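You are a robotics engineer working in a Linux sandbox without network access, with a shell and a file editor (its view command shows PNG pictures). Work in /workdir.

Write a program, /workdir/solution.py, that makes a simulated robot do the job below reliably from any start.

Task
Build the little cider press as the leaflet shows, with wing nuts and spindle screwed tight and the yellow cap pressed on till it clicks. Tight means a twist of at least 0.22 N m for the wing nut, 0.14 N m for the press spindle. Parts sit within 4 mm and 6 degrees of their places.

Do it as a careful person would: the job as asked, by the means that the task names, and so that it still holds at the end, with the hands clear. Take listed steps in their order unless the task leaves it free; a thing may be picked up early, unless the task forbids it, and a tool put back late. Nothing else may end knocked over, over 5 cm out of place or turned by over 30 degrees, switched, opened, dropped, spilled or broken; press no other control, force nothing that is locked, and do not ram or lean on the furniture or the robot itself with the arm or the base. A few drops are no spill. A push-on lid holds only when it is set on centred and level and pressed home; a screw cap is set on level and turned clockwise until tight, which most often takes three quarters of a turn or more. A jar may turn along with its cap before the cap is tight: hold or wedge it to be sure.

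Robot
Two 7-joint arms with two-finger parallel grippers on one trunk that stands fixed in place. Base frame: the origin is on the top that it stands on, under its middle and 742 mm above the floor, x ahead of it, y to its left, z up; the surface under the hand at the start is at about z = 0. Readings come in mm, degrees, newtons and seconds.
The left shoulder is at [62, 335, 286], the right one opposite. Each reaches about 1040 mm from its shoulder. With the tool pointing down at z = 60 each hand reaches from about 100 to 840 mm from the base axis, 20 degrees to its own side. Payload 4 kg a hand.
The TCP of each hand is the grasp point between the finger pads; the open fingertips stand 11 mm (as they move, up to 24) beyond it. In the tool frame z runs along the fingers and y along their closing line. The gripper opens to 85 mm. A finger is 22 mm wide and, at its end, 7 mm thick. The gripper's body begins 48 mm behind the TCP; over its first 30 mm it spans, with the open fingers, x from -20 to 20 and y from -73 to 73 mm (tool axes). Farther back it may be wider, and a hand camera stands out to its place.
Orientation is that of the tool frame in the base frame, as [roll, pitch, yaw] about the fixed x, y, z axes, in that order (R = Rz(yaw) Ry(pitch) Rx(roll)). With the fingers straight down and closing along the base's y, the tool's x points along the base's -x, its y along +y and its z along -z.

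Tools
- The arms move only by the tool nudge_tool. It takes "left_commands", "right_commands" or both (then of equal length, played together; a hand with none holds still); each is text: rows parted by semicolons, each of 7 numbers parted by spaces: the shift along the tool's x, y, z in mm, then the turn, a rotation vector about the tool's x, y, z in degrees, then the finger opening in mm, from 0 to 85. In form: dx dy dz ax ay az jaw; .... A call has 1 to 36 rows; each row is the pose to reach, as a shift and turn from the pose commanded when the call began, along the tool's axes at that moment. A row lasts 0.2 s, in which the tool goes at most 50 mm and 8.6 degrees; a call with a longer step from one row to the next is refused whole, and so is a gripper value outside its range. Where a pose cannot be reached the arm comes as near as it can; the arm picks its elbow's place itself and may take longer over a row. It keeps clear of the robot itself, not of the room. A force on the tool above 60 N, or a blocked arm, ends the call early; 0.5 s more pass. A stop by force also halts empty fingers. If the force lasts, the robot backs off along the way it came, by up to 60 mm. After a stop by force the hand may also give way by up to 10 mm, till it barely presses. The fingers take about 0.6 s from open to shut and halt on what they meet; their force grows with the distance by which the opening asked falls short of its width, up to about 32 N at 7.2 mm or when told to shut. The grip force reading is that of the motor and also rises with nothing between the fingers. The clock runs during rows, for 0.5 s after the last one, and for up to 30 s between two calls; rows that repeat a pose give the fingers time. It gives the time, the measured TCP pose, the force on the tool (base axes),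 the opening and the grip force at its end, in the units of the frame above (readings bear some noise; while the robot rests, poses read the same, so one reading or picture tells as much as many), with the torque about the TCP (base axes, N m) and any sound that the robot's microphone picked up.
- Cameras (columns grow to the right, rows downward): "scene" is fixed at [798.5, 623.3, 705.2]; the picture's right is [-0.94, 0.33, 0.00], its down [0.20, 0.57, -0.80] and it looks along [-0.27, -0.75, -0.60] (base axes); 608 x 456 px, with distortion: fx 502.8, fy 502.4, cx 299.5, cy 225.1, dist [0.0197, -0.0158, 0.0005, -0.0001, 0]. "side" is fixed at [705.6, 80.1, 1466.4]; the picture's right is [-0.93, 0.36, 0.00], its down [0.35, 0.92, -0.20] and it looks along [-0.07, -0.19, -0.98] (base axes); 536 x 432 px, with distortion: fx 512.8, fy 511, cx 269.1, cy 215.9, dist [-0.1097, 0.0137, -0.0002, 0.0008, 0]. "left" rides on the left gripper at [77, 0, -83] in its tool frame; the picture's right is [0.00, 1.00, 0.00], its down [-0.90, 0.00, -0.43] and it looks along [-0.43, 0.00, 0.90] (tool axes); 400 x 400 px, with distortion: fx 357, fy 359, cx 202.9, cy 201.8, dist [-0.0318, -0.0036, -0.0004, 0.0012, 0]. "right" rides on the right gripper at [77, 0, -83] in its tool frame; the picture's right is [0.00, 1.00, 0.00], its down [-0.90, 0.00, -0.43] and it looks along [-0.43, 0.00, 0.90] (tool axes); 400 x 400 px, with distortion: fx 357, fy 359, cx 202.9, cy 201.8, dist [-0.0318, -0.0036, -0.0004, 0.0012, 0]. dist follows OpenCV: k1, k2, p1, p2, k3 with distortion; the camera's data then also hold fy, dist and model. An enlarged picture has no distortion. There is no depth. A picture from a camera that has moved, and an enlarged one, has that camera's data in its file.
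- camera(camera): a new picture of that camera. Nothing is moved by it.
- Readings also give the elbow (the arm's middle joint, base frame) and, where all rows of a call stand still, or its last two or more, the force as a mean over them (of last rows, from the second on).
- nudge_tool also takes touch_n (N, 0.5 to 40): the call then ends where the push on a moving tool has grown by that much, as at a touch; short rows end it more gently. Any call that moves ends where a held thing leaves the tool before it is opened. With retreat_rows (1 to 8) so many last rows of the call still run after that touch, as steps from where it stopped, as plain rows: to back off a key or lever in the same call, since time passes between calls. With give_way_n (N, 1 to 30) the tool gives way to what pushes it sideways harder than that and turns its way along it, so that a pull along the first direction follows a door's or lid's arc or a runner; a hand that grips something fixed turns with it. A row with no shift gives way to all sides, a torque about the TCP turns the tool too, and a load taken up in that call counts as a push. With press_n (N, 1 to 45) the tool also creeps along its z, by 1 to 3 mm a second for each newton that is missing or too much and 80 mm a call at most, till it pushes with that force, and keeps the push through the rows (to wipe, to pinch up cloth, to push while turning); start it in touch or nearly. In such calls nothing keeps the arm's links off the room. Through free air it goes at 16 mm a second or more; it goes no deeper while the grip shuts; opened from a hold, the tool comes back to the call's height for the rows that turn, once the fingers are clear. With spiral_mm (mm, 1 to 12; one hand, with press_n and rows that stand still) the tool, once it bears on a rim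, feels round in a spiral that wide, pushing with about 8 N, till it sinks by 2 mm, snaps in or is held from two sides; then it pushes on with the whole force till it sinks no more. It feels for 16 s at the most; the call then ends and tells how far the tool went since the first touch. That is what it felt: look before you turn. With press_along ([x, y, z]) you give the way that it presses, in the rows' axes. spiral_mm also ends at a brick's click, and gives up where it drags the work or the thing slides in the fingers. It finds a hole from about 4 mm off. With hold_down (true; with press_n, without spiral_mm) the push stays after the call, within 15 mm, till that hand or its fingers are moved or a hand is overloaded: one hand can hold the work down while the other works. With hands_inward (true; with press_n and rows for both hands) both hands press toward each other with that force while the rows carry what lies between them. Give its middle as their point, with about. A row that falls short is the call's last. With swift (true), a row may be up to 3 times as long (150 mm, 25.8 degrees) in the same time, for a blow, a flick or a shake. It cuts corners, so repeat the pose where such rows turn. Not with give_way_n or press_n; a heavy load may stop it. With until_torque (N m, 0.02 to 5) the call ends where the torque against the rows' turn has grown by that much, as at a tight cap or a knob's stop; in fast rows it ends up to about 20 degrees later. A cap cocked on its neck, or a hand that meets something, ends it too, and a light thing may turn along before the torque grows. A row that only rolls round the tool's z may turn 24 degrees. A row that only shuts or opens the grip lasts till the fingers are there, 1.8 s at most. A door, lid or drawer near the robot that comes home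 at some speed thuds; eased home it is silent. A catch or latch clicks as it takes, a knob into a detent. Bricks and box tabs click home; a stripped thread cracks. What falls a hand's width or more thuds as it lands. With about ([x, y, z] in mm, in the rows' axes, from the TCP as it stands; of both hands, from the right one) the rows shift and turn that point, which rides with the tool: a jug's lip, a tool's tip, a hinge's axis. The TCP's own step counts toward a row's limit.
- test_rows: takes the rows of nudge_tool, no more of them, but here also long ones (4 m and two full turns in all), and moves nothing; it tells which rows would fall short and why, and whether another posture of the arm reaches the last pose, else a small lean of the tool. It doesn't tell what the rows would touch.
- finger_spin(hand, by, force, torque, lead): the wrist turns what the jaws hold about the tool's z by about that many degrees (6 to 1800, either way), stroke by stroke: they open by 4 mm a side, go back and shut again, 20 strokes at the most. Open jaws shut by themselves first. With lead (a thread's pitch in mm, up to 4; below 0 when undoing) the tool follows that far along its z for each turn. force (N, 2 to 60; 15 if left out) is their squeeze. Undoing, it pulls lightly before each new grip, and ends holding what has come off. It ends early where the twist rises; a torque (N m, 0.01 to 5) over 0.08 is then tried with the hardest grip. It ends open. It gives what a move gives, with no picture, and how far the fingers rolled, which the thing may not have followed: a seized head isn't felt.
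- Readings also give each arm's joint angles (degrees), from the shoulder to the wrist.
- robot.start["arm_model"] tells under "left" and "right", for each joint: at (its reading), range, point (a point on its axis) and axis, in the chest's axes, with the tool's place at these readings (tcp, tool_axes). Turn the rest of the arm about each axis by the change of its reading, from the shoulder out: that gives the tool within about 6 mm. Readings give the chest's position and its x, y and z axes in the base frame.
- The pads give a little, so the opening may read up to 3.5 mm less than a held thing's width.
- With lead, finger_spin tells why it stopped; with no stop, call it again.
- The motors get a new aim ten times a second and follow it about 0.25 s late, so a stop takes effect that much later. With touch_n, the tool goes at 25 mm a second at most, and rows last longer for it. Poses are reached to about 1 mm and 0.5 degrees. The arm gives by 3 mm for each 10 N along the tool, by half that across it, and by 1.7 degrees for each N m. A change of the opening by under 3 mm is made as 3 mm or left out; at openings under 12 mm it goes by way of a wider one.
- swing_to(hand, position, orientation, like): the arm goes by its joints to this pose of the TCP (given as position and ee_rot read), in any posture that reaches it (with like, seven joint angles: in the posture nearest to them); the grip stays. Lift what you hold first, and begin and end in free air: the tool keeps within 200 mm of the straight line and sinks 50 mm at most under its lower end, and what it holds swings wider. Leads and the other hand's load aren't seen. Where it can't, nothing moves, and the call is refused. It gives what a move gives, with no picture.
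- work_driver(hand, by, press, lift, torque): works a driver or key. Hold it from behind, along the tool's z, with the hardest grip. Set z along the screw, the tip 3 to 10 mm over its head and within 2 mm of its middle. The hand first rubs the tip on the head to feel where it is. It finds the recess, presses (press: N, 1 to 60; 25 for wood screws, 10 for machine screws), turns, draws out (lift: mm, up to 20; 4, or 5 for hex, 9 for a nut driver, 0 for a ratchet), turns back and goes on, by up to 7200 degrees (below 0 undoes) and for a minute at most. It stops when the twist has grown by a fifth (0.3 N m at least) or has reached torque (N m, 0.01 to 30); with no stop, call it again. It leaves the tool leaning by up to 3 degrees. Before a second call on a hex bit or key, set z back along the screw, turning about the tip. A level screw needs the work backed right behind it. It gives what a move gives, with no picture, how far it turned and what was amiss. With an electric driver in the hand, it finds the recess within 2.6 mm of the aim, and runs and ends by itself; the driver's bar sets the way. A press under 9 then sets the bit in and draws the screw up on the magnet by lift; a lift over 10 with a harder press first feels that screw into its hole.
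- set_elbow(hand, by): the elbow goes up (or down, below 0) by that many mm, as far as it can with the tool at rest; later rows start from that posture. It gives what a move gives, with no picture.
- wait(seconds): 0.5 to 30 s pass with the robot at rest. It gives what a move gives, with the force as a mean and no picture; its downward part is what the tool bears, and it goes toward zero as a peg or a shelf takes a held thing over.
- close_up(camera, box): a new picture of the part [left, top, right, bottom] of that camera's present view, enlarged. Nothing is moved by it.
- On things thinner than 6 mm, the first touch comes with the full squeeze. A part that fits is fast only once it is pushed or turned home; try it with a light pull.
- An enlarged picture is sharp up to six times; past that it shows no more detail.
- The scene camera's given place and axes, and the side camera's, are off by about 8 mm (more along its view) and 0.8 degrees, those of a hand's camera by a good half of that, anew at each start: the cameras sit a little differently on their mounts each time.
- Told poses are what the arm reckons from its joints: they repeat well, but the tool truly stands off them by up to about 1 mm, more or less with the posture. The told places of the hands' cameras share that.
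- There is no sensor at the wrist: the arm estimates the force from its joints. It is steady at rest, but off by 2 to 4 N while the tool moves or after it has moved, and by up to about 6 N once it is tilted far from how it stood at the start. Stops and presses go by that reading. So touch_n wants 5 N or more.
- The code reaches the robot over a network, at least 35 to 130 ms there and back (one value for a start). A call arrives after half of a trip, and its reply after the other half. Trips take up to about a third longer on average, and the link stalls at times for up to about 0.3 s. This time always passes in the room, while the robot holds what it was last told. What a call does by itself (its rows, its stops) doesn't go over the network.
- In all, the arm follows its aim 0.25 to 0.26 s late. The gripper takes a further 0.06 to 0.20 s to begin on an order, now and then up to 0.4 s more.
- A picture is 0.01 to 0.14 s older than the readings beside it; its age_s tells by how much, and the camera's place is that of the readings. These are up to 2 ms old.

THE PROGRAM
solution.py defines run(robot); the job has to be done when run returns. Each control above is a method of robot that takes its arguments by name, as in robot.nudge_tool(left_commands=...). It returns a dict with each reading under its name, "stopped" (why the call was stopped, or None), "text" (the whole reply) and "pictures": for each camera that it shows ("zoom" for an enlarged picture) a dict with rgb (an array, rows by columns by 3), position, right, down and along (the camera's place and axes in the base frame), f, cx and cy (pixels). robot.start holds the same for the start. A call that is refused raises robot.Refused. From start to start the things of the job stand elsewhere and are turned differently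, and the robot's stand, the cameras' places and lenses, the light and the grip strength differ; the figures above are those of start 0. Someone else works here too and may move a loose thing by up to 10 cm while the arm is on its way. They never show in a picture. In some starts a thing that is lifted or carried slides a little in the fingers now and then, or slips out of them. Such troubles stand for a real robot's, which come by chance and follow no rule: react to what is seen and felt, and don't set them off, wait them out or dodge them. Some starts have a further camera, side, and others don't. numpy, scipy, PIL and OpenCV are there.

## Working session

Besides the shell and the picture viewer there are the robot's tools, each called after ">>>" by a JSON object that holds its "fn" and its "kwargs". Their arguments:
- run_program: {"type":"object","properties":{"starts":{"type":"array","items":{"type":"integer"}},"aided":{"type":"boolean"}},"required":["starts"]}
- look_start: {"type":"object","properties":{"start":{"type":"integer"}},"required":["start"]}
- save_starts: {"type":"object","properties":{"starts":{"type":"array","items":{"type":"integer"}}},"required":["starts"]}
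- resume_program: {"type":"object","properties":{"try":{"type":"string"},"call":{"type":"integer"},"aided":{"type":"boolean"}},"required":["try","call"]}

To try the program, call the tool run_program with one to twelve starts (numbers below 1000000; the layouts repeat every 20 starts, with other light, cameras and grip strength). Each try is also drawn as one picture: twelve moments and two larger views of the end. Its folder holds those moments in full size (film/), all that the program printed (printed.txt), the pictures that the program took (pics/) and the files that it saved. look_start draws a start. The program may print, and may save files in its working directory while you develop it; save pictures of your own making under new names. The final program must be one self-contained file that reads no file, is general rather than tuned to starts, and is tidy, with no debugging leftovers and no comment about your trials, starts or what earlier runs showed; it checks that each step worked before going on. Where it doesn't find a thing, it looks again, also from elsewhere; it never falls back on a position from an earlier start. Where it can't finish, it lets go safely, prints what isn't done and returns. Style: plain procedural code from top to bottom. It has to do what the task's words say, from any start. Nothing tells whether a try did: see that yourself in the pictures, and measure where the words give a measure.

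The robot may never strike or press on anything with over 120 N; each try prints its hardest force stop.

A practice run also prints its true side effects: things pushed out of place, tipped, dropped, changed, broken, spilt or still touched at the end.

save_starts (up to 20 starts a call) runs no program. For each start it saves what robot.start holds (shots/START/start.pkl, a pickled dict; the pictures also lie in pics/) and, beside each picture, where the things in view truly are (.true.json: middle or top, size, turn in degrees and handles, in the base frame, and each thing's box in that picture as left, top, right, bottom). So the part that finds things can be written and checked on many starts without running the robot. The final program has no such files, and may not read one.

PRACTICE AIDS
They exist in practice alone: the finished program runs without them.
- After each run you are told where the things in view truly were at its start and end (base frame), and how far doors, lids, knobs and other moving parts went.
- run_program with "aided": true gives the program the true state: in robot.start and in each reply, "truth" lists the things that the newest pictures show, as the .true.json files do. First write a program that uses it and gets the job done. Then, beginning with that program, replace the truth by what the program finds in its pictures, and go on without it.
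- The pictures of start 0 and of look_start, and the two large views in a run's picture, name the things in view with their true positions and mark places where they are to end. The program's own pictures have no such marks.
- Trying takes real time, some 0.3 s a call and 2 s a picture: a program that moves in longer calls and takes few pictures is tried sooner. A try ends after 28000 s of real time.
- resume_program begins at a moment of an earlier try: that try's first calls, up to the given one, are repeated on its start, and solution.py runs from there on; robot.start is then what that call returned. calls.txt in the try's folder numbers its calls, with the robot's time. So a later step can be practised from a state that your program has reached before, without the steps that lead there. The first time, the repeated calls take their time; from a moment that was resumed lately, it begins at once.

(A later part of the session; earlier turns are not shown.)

>>> {"fn": "run_program", "kwargs": {"starts": [1,2,3,4,6,7]}}

```text
start 1: the program ran to its end; ended at 1222 s after 721 calls; force stops 0; side effects: none; picture: runs/020_start1/film.png
truly, at the start (base frame, mm): oak stave middle [627.0, -530.0, 65.0], turned 90.0 degrees; oak stave middle [627.0, -484.0, 65.0], turned 90.0 degrees; oak stave middle [627.0, -438.0, 65.0], turned 90.0 degrees; oak stave middle [627.0, -392.0, 65.0], turned 90.0 degrees; oak stave middle [627.0, -346.0, 65.0], turned 90.0 degrees; oak stave middle [559.0, -530.0, 65.0], turned 90.0 degrees; oak stave middle [559.0, -484.0, 65.0], turned 90.0 degrees; oak stave middle [559.0, -438.0, 65.0], turned 90.0 degrees; oak stave middle [559.0, -392.0, 65.0], turned 90.0 degrees; oak stave middle [559.0, -346.0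, 65.0], turned 90.0 degrees; steel hoop middle [430.0, -435.0, 24.0], turned 90.0 degrees; pressing plate middle [410.0, 85.0, 41.0], turned 90.0 degrees; pressing block middle [395.0, 220.0, 40.0], turned 90.0 degrees; cross beam middle [615.0, -145.0, 22.0], turned 90.0 degrees; press handle middle [515.0, 115.0, 19.0], turned 90.0 degrees; wing nut middle [605.0, 130.0, 24.0], turned 90.0 degrees
truly, at the end (base frame, mm): oak stave middle [490.0, -96.0, 91.0], turned -126.0 degrees; oak stave middle [398.0, -163.0, 91.0], turned -162.0 degrees; oak stave middle [490.0, -194.0, 91.0], turned 126.0 degrees; oak stave middle [419.0, -193.0, 91.0], turned -126.0 degrees; oak stave middle [511.0, -164.0, 91.0], turned 162.0 degrees; oak stave middle [455.0, -85.0, 91.0], turned -91.0 degrees; oak stave middle [511.0, -126.0, 91.0], turned -162.0 degrees; oak stave middle [455.0, -205.0, 91.0], turned -90.0 degrees; oak stave middle [419.0, -96.0, 91.0], turned 126.0 degrees; oak stave middle [398.0, -126.0, 91.0], turned 162.0 degrees; steel hoop middle [455.0, -145.0, 135.0], turned -180.0 degrees; pressing plate middle [454.0, -146.0, 87.0], turned 60.0 degrees; pressing block middle [454.0, -145.0, 100.0], turned 89.0 degrees; cross beam middle [455.0, -144.0, 180.0], turned 90.0 degrees; press handle middle [456.0, -145.0, 213.0], turned 93.0 degrees; wing nut middle [455.0, -37.0, 201.0], turned 59.0 degrees
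 656 Trying again: the left hand was stopped: stopped in row 8 (left hand): the held thing left the tool; the commanded pose is now the measured one.
 719 Stopped: the cap did not click.
 721 Not done: cap.

start 2: the program ran to its end; ended at 1566 s after 902 calls; force stops 0; side effects: none; picture: runs/020_start2/film.png
truly, at the start (base frame, mm): oak stave middle [577.0, -480.0, 65.0], turned 90.0 degrees; oak stave middle [577.0, -434.0, 65.0], turned 90.0 degrees; oak stave middle [577.0, -388.0, 65.0], turned 90.0 degrees; oak stave middle [577.0, -342.0, 65.0], turned 90.0 degrees; oak stave middle [577.0, -296.0, 65.0], turned 90.0 degrees; oak stave middle [509.0, -480.0, 65.0], turned 90.0 degrees; oak stave middle [509.0, -434.0, 65.0], turned 90.0 degrees; oak stave middle [509.0, -388.0, 65.0], turned 90.0 degrees; oak stave middle [509.0, -342.0, 65.0], turned 90.0 degrees; oak stave middle [509.0, -296.0, 65.0], turned 90.0 degrees; steel hoop middle [380.0, -385.0, 24.0], turned 90.0 degrees; pressing plate middle [360.0, 135.0, 41.0], turned 90.0 degrees; pressing block middle [345.0, 270.0, 40.0], turned 90.0 degrees; cross beam middle [565.0, -95.0, 22.0], turned 90.0 degrees; press handle middle [465.0, 165.0, 19.0], turned 90.0 degrees; wing nut middle [555.0, 180.0, 24.0], turned 90.0 degrees
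truly, at the end (base frame, mm): oak stave middle [440.0, -143.0, 91.0], turned -54.0 degrees; oak stave middle [461.0, -113.0, 91.0], turned 162.0 degrees; oak stave middle [404.0, -155.0, 91.0], turned -90.0 degrees; oak stave middle [348.0, -113.0, 91.0], turned 18.0 degrees; oak stave middle [462.0, -76.0, 91.0], turned 18.0 degrees; oak stave middle [405.0, -35.0, 91.0], turned -90.0 degrees; oak stave middle [440.0, -47.0, 91.0], turned -126.0 degrees; oak stave middle [369.0, -46.0, 91.0], turned 126.0 degrees; oak stave middle [348.0, -76.0, 91.0], turned 161.0 degrees; oak stave middle [369.0, -143.0, 91.0], turned 54.0 degrees; steel hoop middle [405.0, -95.0, 135.0], turned -178.0 degrees; pressing plate middle [404.0, -95.0, 87.0], turned 60.0 degrees; pressing block middle [405.0, -94.0, 100.0], turned 90.0 degrees; cross beam middle [405.0, -95.0, 180.0], turned 90.0 degrees; press handle middle [405.0, -95.0, 213.0], turned 92.0 degrees; wing nut middle [405.0, 13.0, 201.0], turned 101.0 degrees
 203 Trying again: the right hand was stopped: stopped in row 3 (right hand): the held thing left the tool; the commanded pose is now the measured one.
 260 Trying again: the stave is not where it was seen.
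 286 Trying again: the stave is not where it was seen.
 312 Trying again: the stave is not where it was seen.
 803 Trying again: the left hand was stopped: stopped in row 16 (left hand): the held thing left the tool; the commanded pose is now the measured one.
 840 Trying again: the cap is not where it was seen.
 850 Trying again: the cap is not where it was seen.
 860 Trying again: the cap is not where it was seen.
 870 Trying again: the cap is not where it was seen.
 880 Trying again: the cap is not where it was seen.
 890 Trying again: the cap is not where it was seen.
 900 Trying again: the cap is not where it was seen.
 900 Stopped: the cap could not be set in.
 902 Not done: cap.

start 3: the program ran to its end; ended at 722 s after 447 calls; force stops 0; side effects: none; picture: runs/020_start3/film.png
truly, at the start (base frame, mm): oak stave middle [281.0, -323.0, 65.0], turned 45.0 degrees; oak stave middle [313.0, -291.0, 65.0], turned 45.0 degrees; oak stave middle [346.0, -258.0, 65.0], turned 45.0 degrees; oak stave middle [378.0, -225.0, 65.0], turned 45.0 degrees; oak stave middle [411.0, -193.0, 65.0], turned 45.0 degrees; oak stave middle [233.0, -275.0, 65.0], turned 45.0 degrees; oak stave middle [265.0, -242.0, 65.0], turned 45.0 degrees; oak stave middle [298.0, -210.0, 65.0], turned 45.0 degrees; oak stave middle [330.0, -177.0, 65.0], turned 45.0 degrees; oak stave middle [363.0, -145.0, 65.0], turned 45.0 degrees; steel hoop middle [209.0, -117.0, 24.0], turned 45.0 degrees; pressing plate middle [562.0, 265.0, 41.0], turned 45.0 degrees; pressing block middle [647.0, 371.0, 40.0], turned 45.0 degrees; cross beam middle [544.0, -42.0, 22.0], turned 45.0 degrees; press handle middle [658.0, 212.0, 19.0], turned 45.0 degrees; wing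 nut middle [732.0, 159.0, 24.0], turned 45.0 degrees
truly, at the end (base frame, mm): oak stave middle [404.0, 125.0, 91.0], turned 116.0 degrees; oak stave middle [490.0, 80.0, 91.0], turned 9.0 degrees; oak stave middle [485.0, 43.0, 91.0], turned -27.0 degrees; oak stave middle [378.0, 98.0, 91.0], turned -27.0 degrees; oak stave middle [389.0, 29.0, 91.0], turned 45.0 degrees; oak stave middle [422.0, 12.0, 91.0], turned 81.0 degrees; oak stave middle [459.0, 18.0, 91.0], turned 118.0 degrees; oak stave middle [372.0, 61.0, 91.0], turned 10.0 degrees; oak stave middle [440.0, 130.0, 91.0], turned 81.0 degrees; oak stave middle [473.0, 113.0, 91.0], turned 45.0 degrees; steel hoop middle [431.0, 70.0, 135.0], turned -91.0 degrees; pressing plate middle [432.0, 70.0, 87.0], turned -30.0 degrees; pressing block middle [432.0, 71.0, 100.0], turned 45.0 degrees; cross beam middle [414.0, 53.0, 188.0], turned 46.0 degrees; press handle middle [658.0, 212.0, 19.0], turned 45.0 degrees; wing nut middle [731.0, 158.0, 24.0], turned 45.0 degrees
 313 Trying again: the left hand was stopped: stopped in row 3 (left hand): the held thing left the tool; the commanded pose is now the measured one.
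 368 Trying again: the left hand was stopped: stopped in row 8 (left hand): the held thing left the tool; the commanded pose is now the measured one.
 440 Trying again: the left hand did not get to [355.  -6. 240.].
 441 Stopped: the left hand did not get to [732. 159.  89.].
 447 Not done: wing nuts, spindle, handle, cap.

start 4: the program ran to its end; ended at 772 s after 473 calls; force stops 0; side effects: none; picture: runs/020_start4/film.png
truly, at the start (base frame, mm): oak stave middle [281.0, -323.0, 65.0], turned 45.0 degrees; oak stave middle [313.0, -291.0, 65.0], turned 45.0 degrees; oak stave middle [346.0, -258.0, 65.0], turned 45.0 degrees; oak stave middle [378.0, -226.0, 65.0], turned 45.0 degrees; oak stave middle [411.0, -193.0, 65.0], turned 45.0 degrees; oak stave middle [233.0, -275.0, 65.0], turned 45.0 degrees; oak stave middle [265.0, -243.0, 65.0], turned 45.0 degrees; oak stave middle [298.0, -210.0, 65.0], turned 45.0 degrees; oak stave middle [330.0, -177.0, 65.0], turned 45.0 degrees; oak stave middle [363.0, -145.0, 65.0], turned 45.0 degrees; steel hoop middle [209.0, -117.0, 24.0], turned 45.0 degrees; pressing plate middle [562.0, 265.0, 41.0], turned 45.0 degrees; pressing block middle [647.0, 371.0, 40.0], turned 45.0 degrees; cross beam middle [544.0, -42.0, 22.0], turned 45.0 degrees; press handle middle [658.0, 212.0, 19.0], turned 45.0 degrees; wing nut middle [732.0, 159.0, 24.0], turned 45.0 degrees
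truly, at the end (base frame, mm): oak stave middle [378.0, 98.0, 91.0], turned -27.0 degrees; oak stave middle [458.0, 19.0, 91.0], turned 117.0 degrees; oak stave middle [474.0, 110.0, 91.0], turned 45.0 degrees; oak stave middle [389.0, 28.0, 91.0], turned 45.0 degrees; oak stave middle [422.0, 14.0, 91.0], turned 81.0 degrees; oak stave middle [372.0, 61.0, 91.0], turned -171.0 degrees; oak stave middle [489.0, 79.0, 91.0], turned -171.0 degrees; oak stave middle [483.0, 44.0, 91.0], turned 153.0 degrees; oak stave middle [439.0, 128.0, 91.0], turned 81.0 degrees; oak stave middle [404.0, 124.0, 91.0], turned 117.0 degrees; steel hoop middle [457.0, 66.0, 121.0], turned -51.0 degrees; pressing plate middle [432.0, 71.0, 87.0], turned -30.0 degrees; pressing block middle [432.0, 72.0, 100.0], turned 45.0 degrees; cross beam middle [542.0, 11.0, 22.0], turned 46.0 degrees; press handle middle [658.0, 212.0, 19.0], turned 45.0 degrees; wing nut middle [732.0, 159.0, 24.0], turned 45.0 degrees
 258 Trying again: the stave is out of reach.
 284 Trying again: the stave is out of reach.
 284 Trying again: the stave is out of reach.
 308 Trying again: the left hand did not get to [  37. -278.  186.].
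 413 Trying again: the beam was not gripped.
 423 Trying again: the beam is not where it was seen.
 430 Trying again: the beam was not gripped.
 438 Trying again: the beam was not gripped.
 446 Trying again: the beam was not gripped.
 454 Trying again: the beam was not gripped.
 462 Trying again: the beam was not gripped.
 470 Trying again: the beam was not gripped.
 470 Stopped: the beam could not be set in.
 473 Not done: beam, wing nuts, spindle, handle, cap.

start 6: the program ran to its end; ended at 600 s after 371 calls; force stops 0; side effects: none; picture: runs/020_start6/film.png
truly, at the start (base frame, mm): oak stave middle [281.0, -323.0, 65.0], turned 45.0 degrees; oak stave middle [313.0, -291.0, 65.0], turned 45.0 degrees; oak stave middle [346.0, -258.0, 65.0], turned 45.0 degrees; oak stave middle [378.0, -226.0, 65.0], turned 45.0 degrees; oak stave middle [411.0, -193.0, 65.0], turned 45.0 degrees; oak stave middle [233.0, -275.0, 65.0], turned 45.0 degrees; oak stave middle [265.0, -243.0, 65.0], turned 45.0 degrees; oak stave middle [298.0, -210.0, 65.0], turned 45.0 degrees; oak stave middle [330.0, -177.0, 65.0], turned 45.0 degrees; oak stave middle [363.0, -145.0, 65.0], turned 45.0 degrees; steel hoop middle [209.0, -117.0, 24.0], turned 45.0 degrees; pressing plate middle [562.0, 265.0, 41.0], turned 45.0 degrees; pressing block middle [647.0, 371.0, 40.0], turned 45.0 degrees; cross beam middle [544.0, -42.0, 22.0], turned 45.0 degrees; press handle middle [658.0, 212.0, 19.0], turned 45.0 degrees; wing nut middle [732.0, 159.0, 24.0], turned 45.0 degrees
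truly, at the end (base frame, mm): oak stave middle [389.0, 29.0, 91.0], turned 45.0 degrees; oak stave middle [459.0, 17.0, 91.0], turned 117.0 degrees; oak stave middle [345.0, -259.0, 65.0], turned 45.0 degrees; oak stave middle [319.0, -64.0, 27.0], turned 65.0 degrees; oak stave middle [372.0, 62.0, 91.0], turned 9.0 degrees; oak stave middle [441.0, 130.0, 91.0], turned 81.0 degrees; oak stave middle [422.0, 11.0, 91.0], turned 81.0 degrees; oak stave middle [378.0, 98.0, 91.0], turned 153.0 degrees; oak stave middle [474.0, 114.0, 91.0], turned 45.0 degrees; oak stave middle [404.0, 124.0, 91.0], turned 117.0 degrees; steel hoop middle [209.0, -117.0, 24.0], turned 45.0 degrees; pressing plate middle [562.0, 265.0, 41.0], turned 45.0 degrees; pressing block middle [647.0, 371.0, 40.0], turned 45.0 degrees; cross beam middle [544.0, -42.0, 22.0], turned 45.0 degrees; press handle middle [658.0, 212.0, 19.0], turned 45.0 degrees; wing nut middle [732.0, 159.0, 24.0], turned 45.0 degrees
 136 Trying again: the right hand was stopped: stopped in row 10 (right hand): the held thing left the tool; the commanded pose is now the measured one.
 243 Trying again: the stave is not where it was seen.
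 285 Trying again: the stave is not where it was seen.
 293 Trying again: the right hand did not get to [485.  44. 184.].
 305 Trying again: the right hand did not get to [485.  44. 184.].
 317 Trying again: the right hand did not get to [485.  44. 184.].
 329 Trying again: the right hand did not get to [485.  44. 183.].
 341 Trying again: the right hand did not get to [485.  44. 184.].
 353 Trying again: the right hand did not get to [485.  43. 183.].
 365 Trying again: the right hand did not get to [485.  44. 184.].
 369 Stopped: the stave could not be set in.
 371 Not done: staves, hoop, plate, block, beam, wing nuts, spindle, handle, cap.

start 7: the program ran to its end; ended at 1108 s after 683 calls; force stops 0; side effects: none; picture: runs/020_start7/film.png
truly, at the start (base frame, mm): oak stave middle [627.0, -530.0, 65.0], turned 90.0 degrees; oak stave middle [627.0, -484.0, 65.0], turned 90.0 degrees; oak stave middle [627.0, -438.0, 65.0], turned 90.0 degrees; oak stave middle [627.0, -392.0, 65.0], turned 90.0 degrees; oak stave middle [627.0, -346.0, 65.0], turned 90.0 degrees; oak stave middle [559.0, -530.0, 65.0], turned 90.0 degrees; oak stave middle [559.0, -484.0, 65.0], turned 90.0 degrees; oak stave middle [559.0, -438.0, 65.0], turned 90.0 degrees; oak stave middle [559.0, -392.0, 65.0], turned 90.0 degrees; oak stave middle [559.0, -346.0, 65.0], turned 90.0 degrees; steel hoop middle [430.0, -435.0, 24.0], turned 90.0 degrees; pressing plate middle [410.0, 85.0, 41.0], turned 90.0 degrees; pressing block middle [395.0, 220.0, 40.0], turned 90.0 degrees; cross beam middle [615.0, -145.0, 22.0], turned 90.0 degrees; press handle middle [515.0, 115.0, 19.0], turned 90.0 degrees; wing nut middle [605.0, 130.0, 24.0], turned 90.0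 degrees
truly, at the end (base frame, mm): oak stave middle [512.0, -127.0, 91.0], turned -162.0 degrees; oak stave middle [398.0, -164.0, 91.0], turned -162.0 degrees; oak stave middle [420.0, -194.0, 91.0], turned -126.0 degrees; oak stave middle [398.0, -126.0, 91.0], turned 162.0 degrees; oak stave middle [490.0, -194.0, 91.0], turned 126.0 degrees; oak stave middle [490.0, -96.0, 91.0], turned -126.0 degrees; oak stave middle [512.0, -164.0, 91.0], turned 163.0 degrees; oak stave middle [420.0, -96.0, 91.0], turned 126.0 degrees; oak stave middle [455.0, -205.0, 91.0], turned -90.0 degrees; oak stave middle [455.0, -85.0, 91.0], turned -90.0 degrees; steel hoop middle [456.0, -145.0, 135.0], turned 179.0 degrees; pressing plate middle [455.0, -145.0, 87.0], turned 60.0 degrees; pressing block middle [456.0, -145.0, 100.0], turned 90.0 degrees; cross beam middle [455.0, -146.0, 180.0], turned 90.0 degrees; press handle middle [455.0, -146.0, 213.0], turned 90.0 degrees; wing nut middle [455.0, -37.0, 201.0], turned 61.0 degrees
 681 Stopped: the cap did not click.
 683 Not done: cap.
```

```bash
awk 'NR%8==1' /workdir/dev/mem.txt
```

```text
12:06:39 Mem: 3984 316 3516 13 372 3668 0
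12:09:19 Mem: 3984 755 3142 13 307 3229 18
12:12:00 Mem: 3984 1249 2641 13 315 2734 18
12:14:40 Mem: 3984 1118 2705 13 383 2866 18
12:17:20 Mem: 3984 1055 2811 13 341 2928 18
12:20:00 Mem: 3984 1059 2760 13 389 2925 18
12:22:40 Mem: 3984 1071 2685 13 453 2913 18
12:25:21 Mem: 3984 992 2709 13 509 2992 15
12:28:01 Mem: 3984 842 2949 13 419 3141 12
12:30:41 Mem: 3984 715 3176 13 318 3268 9
12:33:21 Mem: 3984 710 3248 13 252 3274 9
12:36:02 Mem: 3984 705 3291 13 214 3279 9
12:38:42 Mem: 3984 690 3310 13 210 3294 9
12:41:22 Mem: 3984 683 3331 13 186 3301 9
12:44:02 Mem: 3984 679 3332 13 194 3305 9
12:46:42 Mem: 3984 738 3244 13 227 3246 9
12:49:23 Mem: 3984 612 3353 13 244 3372 6
12:52:03 Mem: 3984 415 3606 13 173 3568 3
12:54:43 Mem: 3984 448 3583 13 153 3536 3
12:57:23 Mem: 3984 466 3560 13 162 3517 3
```

```bash
cd /workdir; sed -n '/===== block/,$p' runs/020_start1/log.txt | cut -c1-250
```

```text
 298  474.9 ===== block real 834
 298  474.9 plan block right [395.47 218.26  69.91  89.74  -8.   180.  ]
 301  480.5 inspect right block [394.4  218.96  12.    89.9    0.     0.  ] d [-1.74  1.07  0.    0.    0.    0.16] v[61] q0.74 0.71 0.07
 308  491.8 measure_hold right block w 40.0 d [ 1.    0.44 -1.1   0.23 -0.6  -0.05] free [ 1.    0.44 -1.1   0.23 -0.6  -0.05] v[62] q0.65 0.81 0.81 0.61 0.61 0.64 0.61
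 310  496.3 insert right at [ 0.14 -0.41 -1.2  -0.22 -0.7  -0.07]
 315  503.9 locate right block [ 0.47 -0.12 -1.82 -0.08  0.18 -1.01] v[63] q0.82 0.82 0.82
 315  503.9 ===== beam real 888
 315  503.9 plan beam right [ 614.4  -144.69   38.25   89.95    0.    180.  ]
 318  509.9 inspect right beam [ 613.64 -144.78   12.     89.83    0.      0.  ] d [-0.09  0.76  0.    0.    0.   -0.12] v[64] q1.12 1.12 0.12
 325  520.0 measure_hold right beam w 34.1 d [ 0.68  0.59 -3.52  0.14  0.71 -0.03] free [ 0.68  0.59 -3.52  0.14  0.71 -0.03] v[65] q0.78 0.84 0.96 0.95 0.94 0.95 0.95
 327  524.3   send <genexpr> right 10 {'touch_n': 7} [ 454.8 -144.9  199.3   89.9    0.   180. ] e [-0.06  0.32 -2.78  0.    0.    0.03] F [-0.3  0.5 -2.1] T [-0.23 -0.29 -0.02] w 34.1 stopped in row 10 (right hand): touch; the commanded pose now lie
 327  524.3 insert right at [-0.06 -0.32 -0.22 -0.14  0.71 -0.09]
 332  531.9 locate right beam [ 0.52 -0.43 -2.3   0.88 -0.19 -0.02] v[66] q0.95 0.95 0.89
 332  531.9 ===== nut real 939
 332  531.9 plan nut right [605.17 197.72  41.54  88.17 -24.   180.  ]
 335  537.5 inspect right nut [604.22 204.01  12.    89.18   0.     0.  ] d [-1.56  1.15  0.    0.    0.    1.01] v[67] q0.87 0.87 0.11
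 342  550.8 measure_hold right nut w 20.0 d [ 0.31  0.34  0.01 -0.13  0.1   0.5 ] free [-0.06  0.27  0.09 -0.12  1.21  1.19] v[68] q0.81 0.85 0.85 0.80 0.85 0.83 0.85
 344  553.9   send <genexpr> right 5 {'touch_n': 7} [ 445.7 -253.3  227.4   -0.2  -23.8  180. ] e [ 4.02 -0.52 -8.86 -0.07 -0.07  0.05] F [ 1.4  0.7 -0.3] T [-0.06 -0.05 -0.06] w 20.0 stopped in row 5 (right hand): touch; the commanded pose now lies 
 344  553.9 insert right at [ 0.14  0.5   8.54 -0.18  0.3   0.47]
 346  556.5 ===== screw nut
 349  562.2 locate right nut [-0.07 -0.11  9.17  0.37  0.35 91.37] v[69] q0.87 0.87 0.86 0.86 0.86 0.86 0.05
 353  570.2   send roll right 4 {'until_torque': 0.35} [ 454.4 -253.   225.5  -78.4    0.1 -179.5] e [-0.4  -0.65  0.4   0.5  -0.1   0.15] F [3.8 2.3 0.5] T [-0.07  0.26  0.05] w 20.0   
 358  580.1   send roll right 8 {'until_torque': 0.35} [ 454.3 -252.5  225.4  -78.6    0.2 -179.6] e [-0.97 -0.49  0.36  0.31 -0.26  0.34] F [ 4.5 -0.5  1.3] T [-0.01  0.03  0.15] w 20.0   
 363  590.2   send roll right 8 {'until_torque': 0.35} [ 454.2 -251.8  224.6  -78.7    0.  -179.8] e [-1.66 -0.63  0.15  0.11  0.    0.44] F [ 2.8  1.5 -0.7] T [-0.21  0.   -0.09] w 19.1   
 368  600.9   send roll right 8 {'until_torque': 0.35} [ 454.5 -253.2  223.5  -78.2    0.3 -179.6] e [-0.23 -0.76  0.52  0.34 -0.33 -0.06] F [5.6 2.8 0.3] T [-0.2   0.01  0.06] w 18.5   
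 373  611.5   send roll right 8 {'until_torque': 0.35} [ 454.3 -252.5  222.6  -78.3    0.2 -179.8] e [-0.97 -0.65  0.68  0.2  -0.2   0.04] F [3.1 0.7 0.4] T [-0.17  0.05  0.04] w 18.5   
 378  621.0   send roll right 8 {'until_torque': 0.35} [ 454.4 -253.   221.7  -78.2    0.2 -179.8] e [-0.4  -0.78  1.12  0.23 -0.17 -0.05] F [ 4.4  1.5 -0.9] T [-0.42  0.24  0.07] w 18.5   
 383  631.0   send roll right 8 {'until_torque': 0.35} [ 454.5 -252.9  220.9  -78.4    0.  -179.8] e [-0.38 -0.64  0.85  0.2  -0.03  0.16] F [ 2.1 -1.6  0.3] T [-0.09 -0.07  0.07] w 18.5   
 388  642.4   send roll right 8 {'until_torque': 0.35} [ 454.1 -252.8  220.1  -78.3    0.3 -179.9] e [-0.74 -0.27  0.95  0.13 -0.27  0.03] F [ 4.   1.7 -0.8] T [-0.13  0.18  0.13] w 18.5   
 393  653.5   send roll right 8 {'until_torque': 0.35} [ 454.3 -253.2  219.9  -78.2    0.2 -179.8] e [-0.02 -0.42  0.53  0.17 -0.23 -0.02] F [ 4.4 -0.4  0.8] T [-0.25  0.09  0.12] w 18.5   
 398  663.2   send roll right 8 {'until_torque': 0.35} [ 454.1 -252.8  218.6  -78.6    0.2 -179.6] e [-0.65 -0.38  1.1   0.4  -0.2   0.35] F [4.5 0.3 0.1] T [-0.32  0.16  0.13] w 18.5   
 403  673.4   send roll right 8 {'until_torque': 0.35} [ 454.2 -252.8  217.9  -78.6    0.2 -179.7] e [-0.68 -0.39  0.79  0.36 -0.17  0.34] F [ 4.2 -0.8  0.7] T [-0.08  0.13  0.  ] w 18.5   
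 408  683.3   send roll right 8 {'until_torque': 0.35} [ 454.2 -252.8  217.3  -78.4    0.3 -179.5] e [-0.68 -0.42  0.9   0.47 -0.3   0.14] F [5.8 0.8 0.2] T [0.05 0.42 0.11] w 18.5   
 413  693.1   send roll right 8 {'until_torque': 0.35} [ 454.2 -252.7  215.9  -57.1    0.2 -179.9] e [ -0.74  -0.62   1.2    0.11  -0.15 -21.15] F [ 5.4 -1.6  0.3] T [0.06 0.5  0.08] w 18.7 stopped in row 8 (right hand): the torque grew by the amount
 414  694.6   send tighten right 4 {} [ 453.8 -252.2  215.9  -60.9    0.2 -179.6] e [-0.63  0.11  0.    0.31  0.01 -0.2 ] F [2.84 0.04 1.  ] T [0.08 0.23 0.24] w 19.1   
 415  696.0   send tighten right 4 {} [ 453.9 -252.4  215.9  -64.9    0.2 -179.7] e [-0.4   0.15  0.    0.23  0.01 -0.2 ] F [ 2.06 -0.38  0.99] T [-0.05  0.24  0.13] w 19.6   
 416  697.4   send tighten right 4 {} [ 454.  -252.5  215.8  -68.4    0.  -179.7] e [-0.26  0.12  0.1   0.24  0.21 -0.7 ] F [ 4.39 -1.19  0.4 ] T [-0.18 -0.04  0.54] w 20.0   
 417  698.9   send tighten right 4 {} [ 453.9 -252.5  215.7  -71.4    0.3 -179.6] e [-0.28  0.23  0.2   0.35 -0.09 -1.7 ] F [ 4.3  -1.68 -0.59] T [-0.05  0.23  0.9 ] w 21.1   
 418  700.3   send tighten right 4 {} [ 453.7 -252.6  215.8  -75.4    0.4 -179.8] e [-0.21  0.47  0.1   0.17 -0.18 -1.7 ] F [ 2.1  -1.14 -0.31] T [-0.06  0.44  0.98] w 23.1   
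 418  700.3 tighten ('right', np.float64(0.07), 0.5, 3) True
 424  709.9 locate right nut [ 0.11  0.16  0.36  0.36  0.08 54.93] v[70] q0.80 0.80 0.80 0.80 0.79 0.79 0.27
 424  709.9 ===== nut real 1366
 424  709.9 plan nut left [605.54 130.1   38.73 -88.6    0.   180.  ]
 429  721.9 inspect left nut [605.11 130.78  12.    90.82   0.     0.  ] d [ 0.69  0.41  0.    0.    0.   -0.58] v[71] q0.81 0.81 0.06
 436  731.9 measure_hold left nut w 20.0 d [ 0.63 -0.26  0.02 -0.05  0.21 -0.21] free [-0.81 -0.25  1.97 -0.05  0.21 -0.64] v[72] q0.80 0.87 0.88 0.87 0.80 0.70 0.87
 438  735.1   send <genexpr> left 5 {'touch_n': 7} [ 455.1  -36.8  224.9  -90.1   -0.1 -180. ] e [-0.49  0.56 -9.65  0.08  0.13  0.03] F [0.5 0.  0.6] T [0.02 0.11 0.  ] w 20.0 stopped in row 5 (left hand): touch; the commanded pose now lies on the r
 438  735.1 insert left at [ 0.44  0.5   8.22 -0.15 -0.01 -0.28]
 440  737.5 ===== screw nut
 445  749.8 locate right nut [ 0.06  0.15 10.06 -0.19  0.02  2.49] v[73] q0.77 0.77 0.77 0.77 0.48 0.48 0.25
 449  758.0   send roll right 7 {'until_torque': 0.35} [ 454.4  -36.9  227.   -53.     0.2 -179.9] e [-0.18 -0.6  -0.21  0.1  -0.2   0.2 ] F [1.7 0.7 1. ] T [-0.16  0.16  0.11] w 20.0   
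 454  767.8   send roll right 8 {'until_torque': 0.35} [ 454.6  -37.2  226.2  -53.3    0.  -179.7] e [ 0.06 -0.57 -0.01  0.21  0.    0.49] F [ 4.2 -0.2  0.1] T [-0.52  0.22  0.14] w 20.0   
 459  777.3   send roll right 8 {'until_torque': 0.35} [ 453.4  -36.1  225.8  -52.6    0.1 -179.6] e [-1.34 -0.39 -0.31  0.31 -0.13 -0.19] F [ 1.4  2.4 -1. ] T [-0.15  0.24  0.  ] w 18.5   
 464  787.8   send roll right 8 {'until_torque': 0.35} [ 454.5  -37.5  224.1  -52.8    0.1 -179.8] e [ 0.39 -0.45  0.92  0.17 -0.07  0.01] F [ 3.9  0.2 -0.5] T [-0.42  0.24  0.02] w 18.5   
 469  797.3   send roll right 8 {'until_torque': 0.35} [ 454.6  -37.3  223.3  -53.     0.2 -179.8] e [ 0.19 -0.51  0.63  0.17 -0.17  0.19] F [ 3.4 -3.7  0.2] T [-0.12  0.35  0.09] w 18.5   
 474  807.1   send roll right 8 {'until_torque': 0.35} [454.4 -37.3 222.3 -53.    0.  179.9] e [ 0.11 -0.32  0.86 -0.1  -0.    0.2 ] F [ 3.  -4.  -0.3] T [-0.12  0.23  0.14] w 18.5   
 479  816.8   send roll right 8 {'until_torque': 0.35} [ 454.6  -37.7  221.8  -52.9    0.1 -179.7] e [ 0.62 -0.33  0.81  0.3  -0.1   0.11] F [ 4.4 -0.4  0.2] T [-0.56  0.08 -0.08] w 18.5   
 484  826.6   send roll right 8 {'until_torque': 0.35} [ 454.8  -37.7  220.9  -52.8    0.1 -179.9] e [ 0.85 -0.33  0.76  0.1  -0.1   0.02] F [ 4.1 -3.1  1.6] T [-0.09  0.25  0.1 ] w 18.5   
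 489  837.4   send roll right 8 {'until_torque': 0.35} [ 454.4  -37.2  220.4  -53.2   -0.1 -179.8] e [ 0.11 -0.28  0.74  0.17  0.1   0.41] F [ 1.6 -0.8 -0.2] T [-0.42  0.05  0.  ] w 18.5   
 494  846.9   send roll right 8 {'until_torque': 0.35} [ 454.5  -37.4  219.4  -53.     0.  -179.9] e [ 0.4  -0.38  0.79  0.1   0.    0.22] F [ 3.9 -2.1  0. ] T [-0.18  0.08  0.17] w 18.5   
 499  857.6   send roll right 8 {'until_torque': 0.35} [ 454.3  -37.1  218.3  -53.1   -0.1 -179.9] e [-0.1  -0.27  1.16  0.13  0.1   0.3 ] F [ 2.5 -2.7  0.6] T [-0.24  0.04  0.04] w 18.5   
 504  868.2   send roll right 8 {'until_torque': 0.35} [454.1 -37.  217.9 -52.9   0.  179.9] e [-0.34 -0.17  0.88 -0.07  0.03  0.1 ] F [4.1 0.  0.2] T [-0.3   0.09 -0.01] w 18.5   
 509  876.8   send roll right 8 {'until_torque': 0.35} [ 453.8  -37.8  216.7   55.3    0.2 -179.8] e [   0.06    0.28    1.14   -0.02   -0.35 -108.11] F [ 1.7 -2.3  0.2] T [-0.02  0.26 -0.09] w 18.5 stopped in row 5 (right hand): the torque grew by t
 510  878.2   send tighten right 4 {} [ 454.1  -37.5  216.8   51.7    0.2 -179.5] e [ 0.42  0.05 -0.1   0.31  0.01 -0.4 ] F [ 2.25 -0.21  1.32] T [-0.08  0.22  0.17] w 18.7   
 511  879.6   send tighten right 4 {} [ 454.1  -37.5  216.7   47.8    0.2 -179.5] e [ 0.42  0.02 -0.    0.33  0.02 -0.5 ] F [ 1.4  -0.18  1.07] T [-0.04  0.21  0.26] w 19.1   
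 512  881.1   send tighten right 4 {} [ 454.1  -37.6  216.7   43.7    0.2 -179.5] e [ 0.36  0.06 -0.    0.34  0.03 -0.4 ] F [ 0.89 -0.78  1.5 ] T [-0.25  0.14  0.35] w 19.6   
 513  882.5   send tighten right 4 {} [ 454.   -37.6  216.7   40.3    0.2 -179.6] e [ 0.28 -0.03 -0.    0.26  0.04 -1.  ] F [-0.07 -1.37  1.12] T [0.06 0.05 0.67] w 20.0   
 514  883.9   send tighten right 4 {} [ 454.   -37.6  216.7   36.3    0.1 -179.7] e [ 0.28 -0.05 -0.    0.18  0.15 -1.  ] F [-0.06 -1.35  1.32] T [-0.24  0.04  0.61] w 20.0   
 514  883.9 tighten ('right', np.float64(0.04), 0.5, 3) True
 519  890.3 locate right nut [ -0.04   0.32   1.21  -0.72   0.24 161.87] v[74] q0.78 0.78 0.78 0.78 0.76 0.43 0.39
 523  896.9   send roll right 6 {'until_torque': 0.35} [ 453.8  -37.8  217.4   35.     0.1 -179.7] e [  0.2    0.23   0.54   0.16  -0.31 -87.79] F [1.2 0.  0. ] T [-0.53  0.19  0.22] w 18.7 stopped in row 3 (right hand): the torque grew by the amount
 524  898.3   send tighten right 4 {} [ 454.1  -37.6  217.4   31.5    0.  -179.7] e [ 0.36 -0.02 -0.    0.01  0.12 -0.5 ] F [1.62 0.46 0.03] T [-0.18  0.13  0.02] w 19.1   
 525  899.8   send tighten right 4 {} [ 454.2  -37.6  217.4   27.5    0.  -179.7] e [ 0.45  0.   -0.    0.02  0.14 -0.5 ] F [ 1.7  -0.48  1.24] T [-0.08  0.34  0.26] w 19.6   
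 526  901.2   send tighten right 4 {} [ 454.2  -37.5  217.4   24.6   -0.1 -179.7] e [ 0.49 -0.12 -0.    0.03  0.25 -1.6 ] F [ 2.26 -1.23  0.99] T [0.2  0.04 0.67] w 20.5   
 527  902.6   send tighten right 4 {} [ 454.4  -37.2  217.4   20.8    0.  -179.6] e [ 0.76 -0.37 -0.    0.14  0.17 -1.8 ] F [ 2.39 -0.63 -0.22] T [0.11 0.08 1.03] w 22.0   
 527  902.6 tighten ('right', np.float64(0.04), 0.5, 3) True
 532  909.6 locate right nut [  0.06   0.52   0.86  -0.57   0.73 149.53] v[75] q0.78 0.79 0.80 0.80 0.48 0.74 0.27
 532  909.6 ===== spindle real 1849
 532  909.6 plan spindle right [605.45  55.51  94.94  -3.1    0.   180.  ]
 535  916.0 inspect right spindle [603.97  54.99  12.    -2.54   0.     0.  ] d [-1.45 -0.6   0.    0.    0.    0.56] v[76] q0.59 0.27 0.18
 542  927.9 measure_hold right spindle w 31.9 d [-0.27  0.75 -0.01  0.64  0.54  0.16] free [ 0.05  0.75 -0.39  0.7   0.43  0.84] v[77] q0.75 0.77 0.63 0.62 0.61 0.77 0.62
 545  933.6   send <genexpr> right 14 {'touch_n': 7} [ 454.6 -144.8  227.9   91.8   -0.7 -179.8] e [  0.12  -0.16 -13.34  -0.24   0.11  -0.12] F [ 1.6  1.1 -1.7] T [-0.24  0.21 -0.03] w 31.9 stopped in row 14 (right hand): touch; the commanded pose n
 545  933.6 insert right at [ 0.12 -0.09 10.49 -0.44 -0.16  0.24]
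 547  936.3 ===== screw spindle
 550  938.9 locate right spindle [-0.05  0.07 11.2  -0.05  0.32  3.35] v[78] q0.84 0.84 0.83 0.83 0.83 0.82 0.14
 554  948.5   send roll right 7 {'until_torque': 0.28} [ 454.3 -143.9  228.3  -64.     0.1 -179.7] e [-0.99 -0.45  0.34  0.3  -0.1  -0.16] F [0.5 2.8 1.4] T [-0.17 -0.06  0.06] w 31.9   
 559  959.3   send roll right 8 {'until_torque': 0.28} [ 454.6 -144.3  226.6  -64.2    0.1 -179.8] e [-0.56 -0.52  1.14  0.2  -0.13  0.03] F [ 3.3  0.3 -0.1] T [0.14 0.18 0.17] w 31.9   
 564  969.5   send roll right 8 {'until_torque': 0.28} [ 454.7 -144.5  226.1  -64.5    0.  -179.6] e [-0.32 -0.55  0.9   0.37 -0.03  0.34] F [ 3.1 -1.7 -0.6] T [-0.07 -0.01  0.1 ] w 31.9   
 569  978.4   send roll right 8 {'until_torque': 0.28} [ 454.7 -144.7  225.4  -64.3    0.2 -179.6] e [-0.04 -0.31  0.66  0.4  -0.23  0.15] F [ 0.4 -1.2  0.6] T [-0.36 -0.34  0.1 ] w 31.9   
 574  987.9   send roll right 8 {'until_torque': 0.28} [ 454.7 -144.7  224.1  -64.3    0.3 -179.6] e [-0.04 -0.45  1.08  0.4  -0.3   0.15] F [ 3.2 -0.9 -0.4] T [ 0.01  0.11 -0.04] w 31.9   
 579  997.4   send roll right 8 {'until_torque': 0.28} [ 454.3 -144.6  223.5  -64.3    0.4 -179.5] e [-0.42 -0.18  0.83  0.5  -0.4   0.14] F [ 3.8 -3.3  1.1] T [ 0.09  0.24 -0.05] w 31.9   
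 584 1006.6   send roll right 8 {'until_torque': 0.28} [ 454.3 -144.4  223.3  -64.4    0.3 -179.6] e [-0.58 -0.23  0.23  0.43 -0.3   0.24] F [ 4.4  0.6 -0.7] T [-0.42  0.16  0.03] w 31.9   
 589 1015.8   send roll right 8 {'until_torque': 0.28} [ 454.6 -144.5  222.4  -64.3    0.2 -179.6] e [-0.42 -0.55  0.37  0.43 -0.14  0.13] F [ 2.3 -1.  -0.6] T [-0.2  -0.06  0.09] w 31.9   
 594 1025.2   send roll right 8 {'until_torque': 0.28} [ 454.6 -144.5  221.   -64.4    0.1 -179.7] e [-0.39 -0.47  0.68  0.36 -0.04  0.23] F [ 4.9 -0.7 -0.4] T [-0.37  0.23 -0.05] w 31.9   
 599 1034.3   send roll right 8 {'until_torque': 0.28} [ 454.5 -144.4  220.9  -64.4    0.1 -179.6] e [-0.42 -0.5   0.2   0.37 -0.13  0.25] F [ 1.  -2.4  0.1] T [-0.23 -0.01  0.1 ] w 31.9   
 604 1044.2   send roll right 8 {'until_torque': 0.28} [ 454.4 -144.4  219.1  -64.4    0.1 -179.7] e [-0.59 -0.41  0.81  0.33 -0.07  0.23] F [ 2.2 -1.2  0.1] T [-0.05  0.02  0.01] w 31.9   
 609 1054.1   send roll right 8 {'until_torque': 0.28} [ 454.6 -144.4  218.2  -64.5   -0.1 -179.7] e [-0.33 -0.47  0.98  0.27  0.07  0.35] F [ 2.6 -2.8 -0.4] T [-0.3   0.03  0.09] w 31.9   
 614 1062.4   send roll right 8 {'until_torque': 0.28} [ 454.6 -144.   217.9   78.5   -0.2 -179.7] e [  -0.68   -0.81    0.31    0.35   -0.36 -142.65] F [-0.3 -1.9 -1.1] T [-0.28 -0.01 -0.18] w 31.9 stopped in row 3 (right hand): the torque grew by t
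 615 1063.8   send tighten right 4 {} [ 454.9 -143.2  218.2   75.    -0.1 -179.4] e [ 0.85  0.07 -0.3   0.29 -0.08 -0.5 ] F [ 0.82 -2.03 -0.44] T [0.17 0.09 0.13] w 31.9   
 616 1065.2   send tighten right 4 {} [ 455.  -143.1  218.2   71.    -0.3 -179.5] e [ 0.98  0.07 -0.3   0.18  0.14 -0.5 ] F [ 2.39 -1.37 -1.05] T [ 0.22 -0.05  0.11] w 31.7   
 617 1066.7   send tighten right 4 {} [ 455.  -143.5  218.2   67.3   -0.3 -179.5] e [ 0.62  0.17 -0.3   0.17  0.16 -0.8 ] F [ 1.63 -1.14 -0.1 ] T [0.06 0.21 0.14] w 31.2   
 618 1068.1   send tighten right 4 {} [ 455.1 -143.5  218.2   63.4   -0.3 -179.6] e [ 0.67  0.21 -0.3   0.06  0.18 -0.9 ] F [ 1.87 -2.09  0.82] T [0.11 0.24 0.25] w 31.2   
 619 1069.5   send tighten right 4 {} [ 455.2 -143.5  218.2   59.2   -0.3 -179.6] e [ 0.74  0.25 -0.3   0.05  0.21 -0.7 ] F [ 0.91 -1.93  0.53] T [-0.02  0.07  0.25] w 31.7   
 620 1071.0   send tighten right 4 {} [ 455.5 -143.4  218.2   55.2   -0.1 -179.5] e [ 1.01  0.38 -0.3   0.15  0.03 -0.7 ] F [ 4.4  -1.4   0.88] T [0.05 0.1  0.34] w 31.7   
 621 1072.5   send tighten right 4 {} [ 455.8 -143.3  218.3   51.2   -0.2 -179.5] e [ 1.3   0.48 -0.4   0.14  0.16 -0.7 ] F [ 4.   -0.97  0.86] T [0.   0.26 0.23] w 31.9   
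 622 1073.9   send tighten right 4 {} [ 455.5 -143.7  218.4   47.1   -0.3 -179.6] e [ 0.84  0.44 -0.5   0.04  0.29 -0.6 ] F [ 3.36 -1.51  0.64] T [ 0.06 -0.12  0.21] w 31.9   
 623 1075.3   send tighten right 4 {} [ 455.6 -143.8  218.4   42.7    0.1 -179.6] e [ 0.87  0.52 -0.5   0.04 -0.09 -0.2 ] F [ 2.85 -0.52  1.22] T [-0.03  0.02  0.25] w 31.7   
 624 1076.8   send tighten right 4 {} [ 455.2 -144.3  218.5   39.1    0.2 -179.5] e [ 0.28  0.6  -0.6   0.14 -0.16 -0.6 ] F [ 3.16 -2.55  0.49] T [-0.08 -0.17  0.29] w 31.7   
 625 1078.2   send tighten right 4 {} [ 455.2 -144.3  218.5   35.5    0.3 -179.5] e [ 0.32  0.58 -0.6   0.14 -0.24 -1.  ] F [ 2.7  -2.74 -0.55] T [-0.14 -0.1   0.53] w 31.7   
 625 1078.2 tighten ('right', np.float64(0.06), 0.24, 6) True
 630 1084.2 locate right spindle [-0.05  0.18  0.33 -0.21  0.25  3.1 ] v[79] q0.81 0.80 0.81 0.76 0.81 0.80 0.81
 630 1084.2 ===== handle real 2294
 630 1084.2 plan handle right [515.2  115.14  38.54  90.5    0.   180.  ]
 633 1089.7 inspect right handle [513.52 114.57  12.    89.86   0.     0.  ] d [-0.55  1.68  0.    0.    0.   -0.64] v[80] q0.94 0.94 0.05
 640 1099.9 measure_hold right handle w 24.0 d [ 0.08  0.49  0.01 -0.05  0.19  0.01] free [ 0.27  0.47 -0.46  0.07  0.99 -0.04] v[81] q0.75 0.81 0.77 0.79 0.78 0.80 0.77
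 642 1103.9   send <genexpr> right 7 {'touch_n': 7} [ 454.7 -144.6  232.8   92.8   -0.2 -179.9] e [ 0.03 -0.06 -3.32 -0.    0.05  0.11] F [ 0.5  1.5 -2.8] T [-0.44  0.14  0.03] w 24.0 stopped in row 7 (right hand): touch; the commanded pose now lies 
 642 1103.9 insert right at [ 0.02  0.05  0.32  0.05  0.09 -0.21]
 646 1107.5 locate right handle [-0.13  0.02  0.15  0.03  0.09 -0.22] v[82] q0.79 0.79 0.79
 646 1107.5 ===== cap real 2339
 646 1107.5 plan cap left [515.96 245.9   39.14   0.     0.   180.  ]
 651 1118.8 inspect left cap [514.3  245.13  12.     0.     0.     0.  ] d [-1.66 -0.77  0.    0.    0.    0.  ] v[83] q0.83 0.82 0.21
 656 1126.1   send follow left 18 {} [ 493.8  109.9  226.1  -31.5   -0.2 -179.8] e [-254.47  -37.69   39.68    0.3    -0.15  -58.61] F [-0.5  1.8 -1. ] T [-0.27 -0.05 -0.01] w 0.0 stopped in row 8 (left hand): the held thing left the tool; the comman
 656 1126.1 ## Trying again: the left hand was stopped: stopped in row 8 (left hand): the held thing left the tool; the commanded pose is now the measured one.
 684 1162.8 spot cap [([501, 127], 180)] q [0.83, 0.32, 0.31, 0.31, 0.3, 0.3, 0.29, 0.24]
 684 1162.8 plan cap right [501.14 127.15  39.14  -0.     0.   180.  ]
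 687 1170.8 inspect right cap [500.66 126.32  12.    -0.     0.     0.  ] d [-0.49 -0.83  0.    0.    0.   -0.  ] v[92] q0.84 0.84 0.10
 694 1183.0 measure_hold right cap w 21.1 d [ 14.23  -0.04   0.43  -0.06 -19.98   0.01] free [ 14.23  -0.04   0.43  -0.06 -19.98   0.01] v[93] q-0.06 0.02 0.43 0.41 0.36 0.37 0.37
 697 1185.9 measure_hold right cap w 21.1 d [ 0.09 -0.01  0.   -0.01  0.04 -0.  ] free [ 2.4  -0.04 -4.36 -0.16  2.03 -0.  ] v[94] q0.35 0.36 0.39 0.37 0.39 0.38 0.36
 699 1188.8 insert right at [ 0.26 -0.26 -1.63 -0.03 -0.04 -0.19]
 701 1191.0 ===== press
 704 1195.1   send <genexpr> right 6 {'touch_n': 6} [ 454.8 -144.9  253.    89.9    0.1 -179.9] e [ 0.09  0.59 -7.18  0.1  -0.1  -0.06] F [1.3 0.  1. ] T [-0.08  0.3   0.13] w 0.0 stopped in row 6 (right hand): touch; the commanded pose now lies on t
 705 1196.5   send press_on right 4 {} [ 454.3 -144.8  252.9   89.9    0.1  180. ] e [ 0.2   0.06 -1.9  -0.   -0.1  -0.06] F [ 2.02 -0.95  4.26] T [-0.1   0.29  0.1 ] w 0.0   
 706 1198.0   send press_on right 4 {} [ 454.4 -144.8  252.9   89.9    0.   180. ] e [ 0.2   0.16 -3.9  -0.    0.   -0.06] F [ 0.02 -1.07  8.2 ] T [-0.11  0.33  0.08] w 0.0   [26.3, 20.1, 1.8, 92.1, -0.6, 67.9, 65.6]
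 707 1199.4   send press_on right 4 {} [ 454.4 -144.8  252.9   89.9    0.   180. ] e [ 0.2   0.16 -5.9  -0.    0.   -0.06] F [-0.91 -1.5  11.92] T [-0.12  0.35  0.1 ] w 0.0   [26.3, 20.0, 1.8, 92.1, -0.6, 67.8, 65.6]
 708 1200.8   send press_on right 4 {} [ 454.4 -144.8  252.9   89.9    0.   179.9] e [ 0.2   0.16 -7.9  -0.1   0.   -0.06] F [-1.77 -1.88 15.57] T [-0.13  0.38  0.1 ] w 0.0   [26.3, 20.0, 1.8, 92.2, -0.6, 67.7, 65.6]
 709 1202.2   send press_on right 4 {} [ 454.4 -144.8  252.8   89.9    0.   179.9] e [ 0.2   0.16 -9.8  -0.1   0.   -0.06] F [-2.6  -2.31 19.23] T [-0.14  0.4   0.1 ] w 0.0   [26.3, 20.0, 1.8, 92.2, -0.6, 67.7, 65.6]
 710 1203.7   send press_on right 4 {} [ 454.4 -144.8  252.8   89.9   -0.1  179.8] e [  0.2    0.16 -11.8   -0.2    0.1   -0.06] F [-3.44 -2.69 22.83] T [-0.16  0.44  0.1 ] w 0.0   [26.2, 20.0, 1.7, 92.3, -0.6, 67.6, 65.6]
 711 1205.2   send press_on right 4 {} [ 454.5 -144.8  252.8   89.9   -0.1  179.8] e [  0.2    0.26 -13.8   -0.2    0.1   -0.06] F [-4.29 -3.07 26.58] T [-0.18  0.46  0.09] w 0.0   [26.2, 19.9, 1.7, 92.3, -0.6, 67.5, 65.6]
 712 1206.6   send press_on right 4 {} [ 454.5 -144.7  252.8   90.    -0.1  179.7] e [  0.3    0.26 -15.8   -0.3    0.1   -0.16] F [-5.13 -3.51 30.21] T [-0.17  0.48  0.1 ] w 0.0   [26.2, 19.9, 1.7, 92.4, -0.6, 67.4, 65.6]
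 713 1208.0   send press_on right 4 {} [ 454.5 -144.7  252.8   89.9   -0.1  179.7] e [  0.3    0.26 -17.8   -0.3    0.1   -0.06] F [-5.99 -3.97 33.85] T [-0.2   0.51  0.09] w 0.0   [26.2, 19.9, 1.7, 92.4, -0.6, 67.4, 65.6]
 714 1209.4   send press_on right 4 {} [ 454.5 -144.7  252.8   90.    -0.2  179.6] e [  0.3    0.26 -19.8   -0.4    0.2   -0.16] F [-6.94 -4.41 37.51] T [-0.2   0.55  0.1 ] w 0.0   [26.2, 19.8, 1.7, 92.5, -0.6, 67.3, 65.6]
 715 1210.9   send press_on right 4 {} [ 454.6 -144.7  252.7   90.    -0.2  179.6] e [  0.3    0.36 -21.7   -0.4    0.2   -0.16] F [-7.74 -4.8  41.06] T [-0.22  0.57  0.09] w 0.0   [26.2, 19.8, 1.7, 92.6, -0.6, 67.2, 65.6]
 716 1212.3   send press_on right 4 {} [ 454.6 -144.8  252.7   90.    -0.3  179.4] e [  0.2    0.36 -23.7   -0.6    0.3   -0.16] F [-7.87 -3.86 44.42] T [-0.18  0.58  0.09] w 0.0   [26.1, 19.7, 1.6, 92.7, -0.7, 66.9, 65.7]
 717 1213.7   send press_on right 4 {} [ 454.5 -144.8  252.7   89.9   -0.3  179.2] e [  0.2    0.26 -25.7   -0.8    0.3   -0.05] F [-7.37 -4.79 47.82] T [-0.2   0.58  0.1 ] w 0.0   [26.1, 19.6, 1.6, 92.9, -0.6, 66.7, 65.6]
 718 1215.1   send press_on right 4 {} [ 454.6 -144.8  252.7   90.    -0.4  179.2] e [  0.2    0.36 -27.7   -0.8    0.4   -0.15] F [-8.34 -5.29 51.47] T [-0.22  0.6   0.11] w 0.0   [26.1, 19.5, 1.6, 93.0, -0.6, 66.6, 65.6]
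 719 1216.4 ## Stopped: the cap did not click.
 721 1222.3 ## Not done: cap.
 721 1222.3 end real 2555
```

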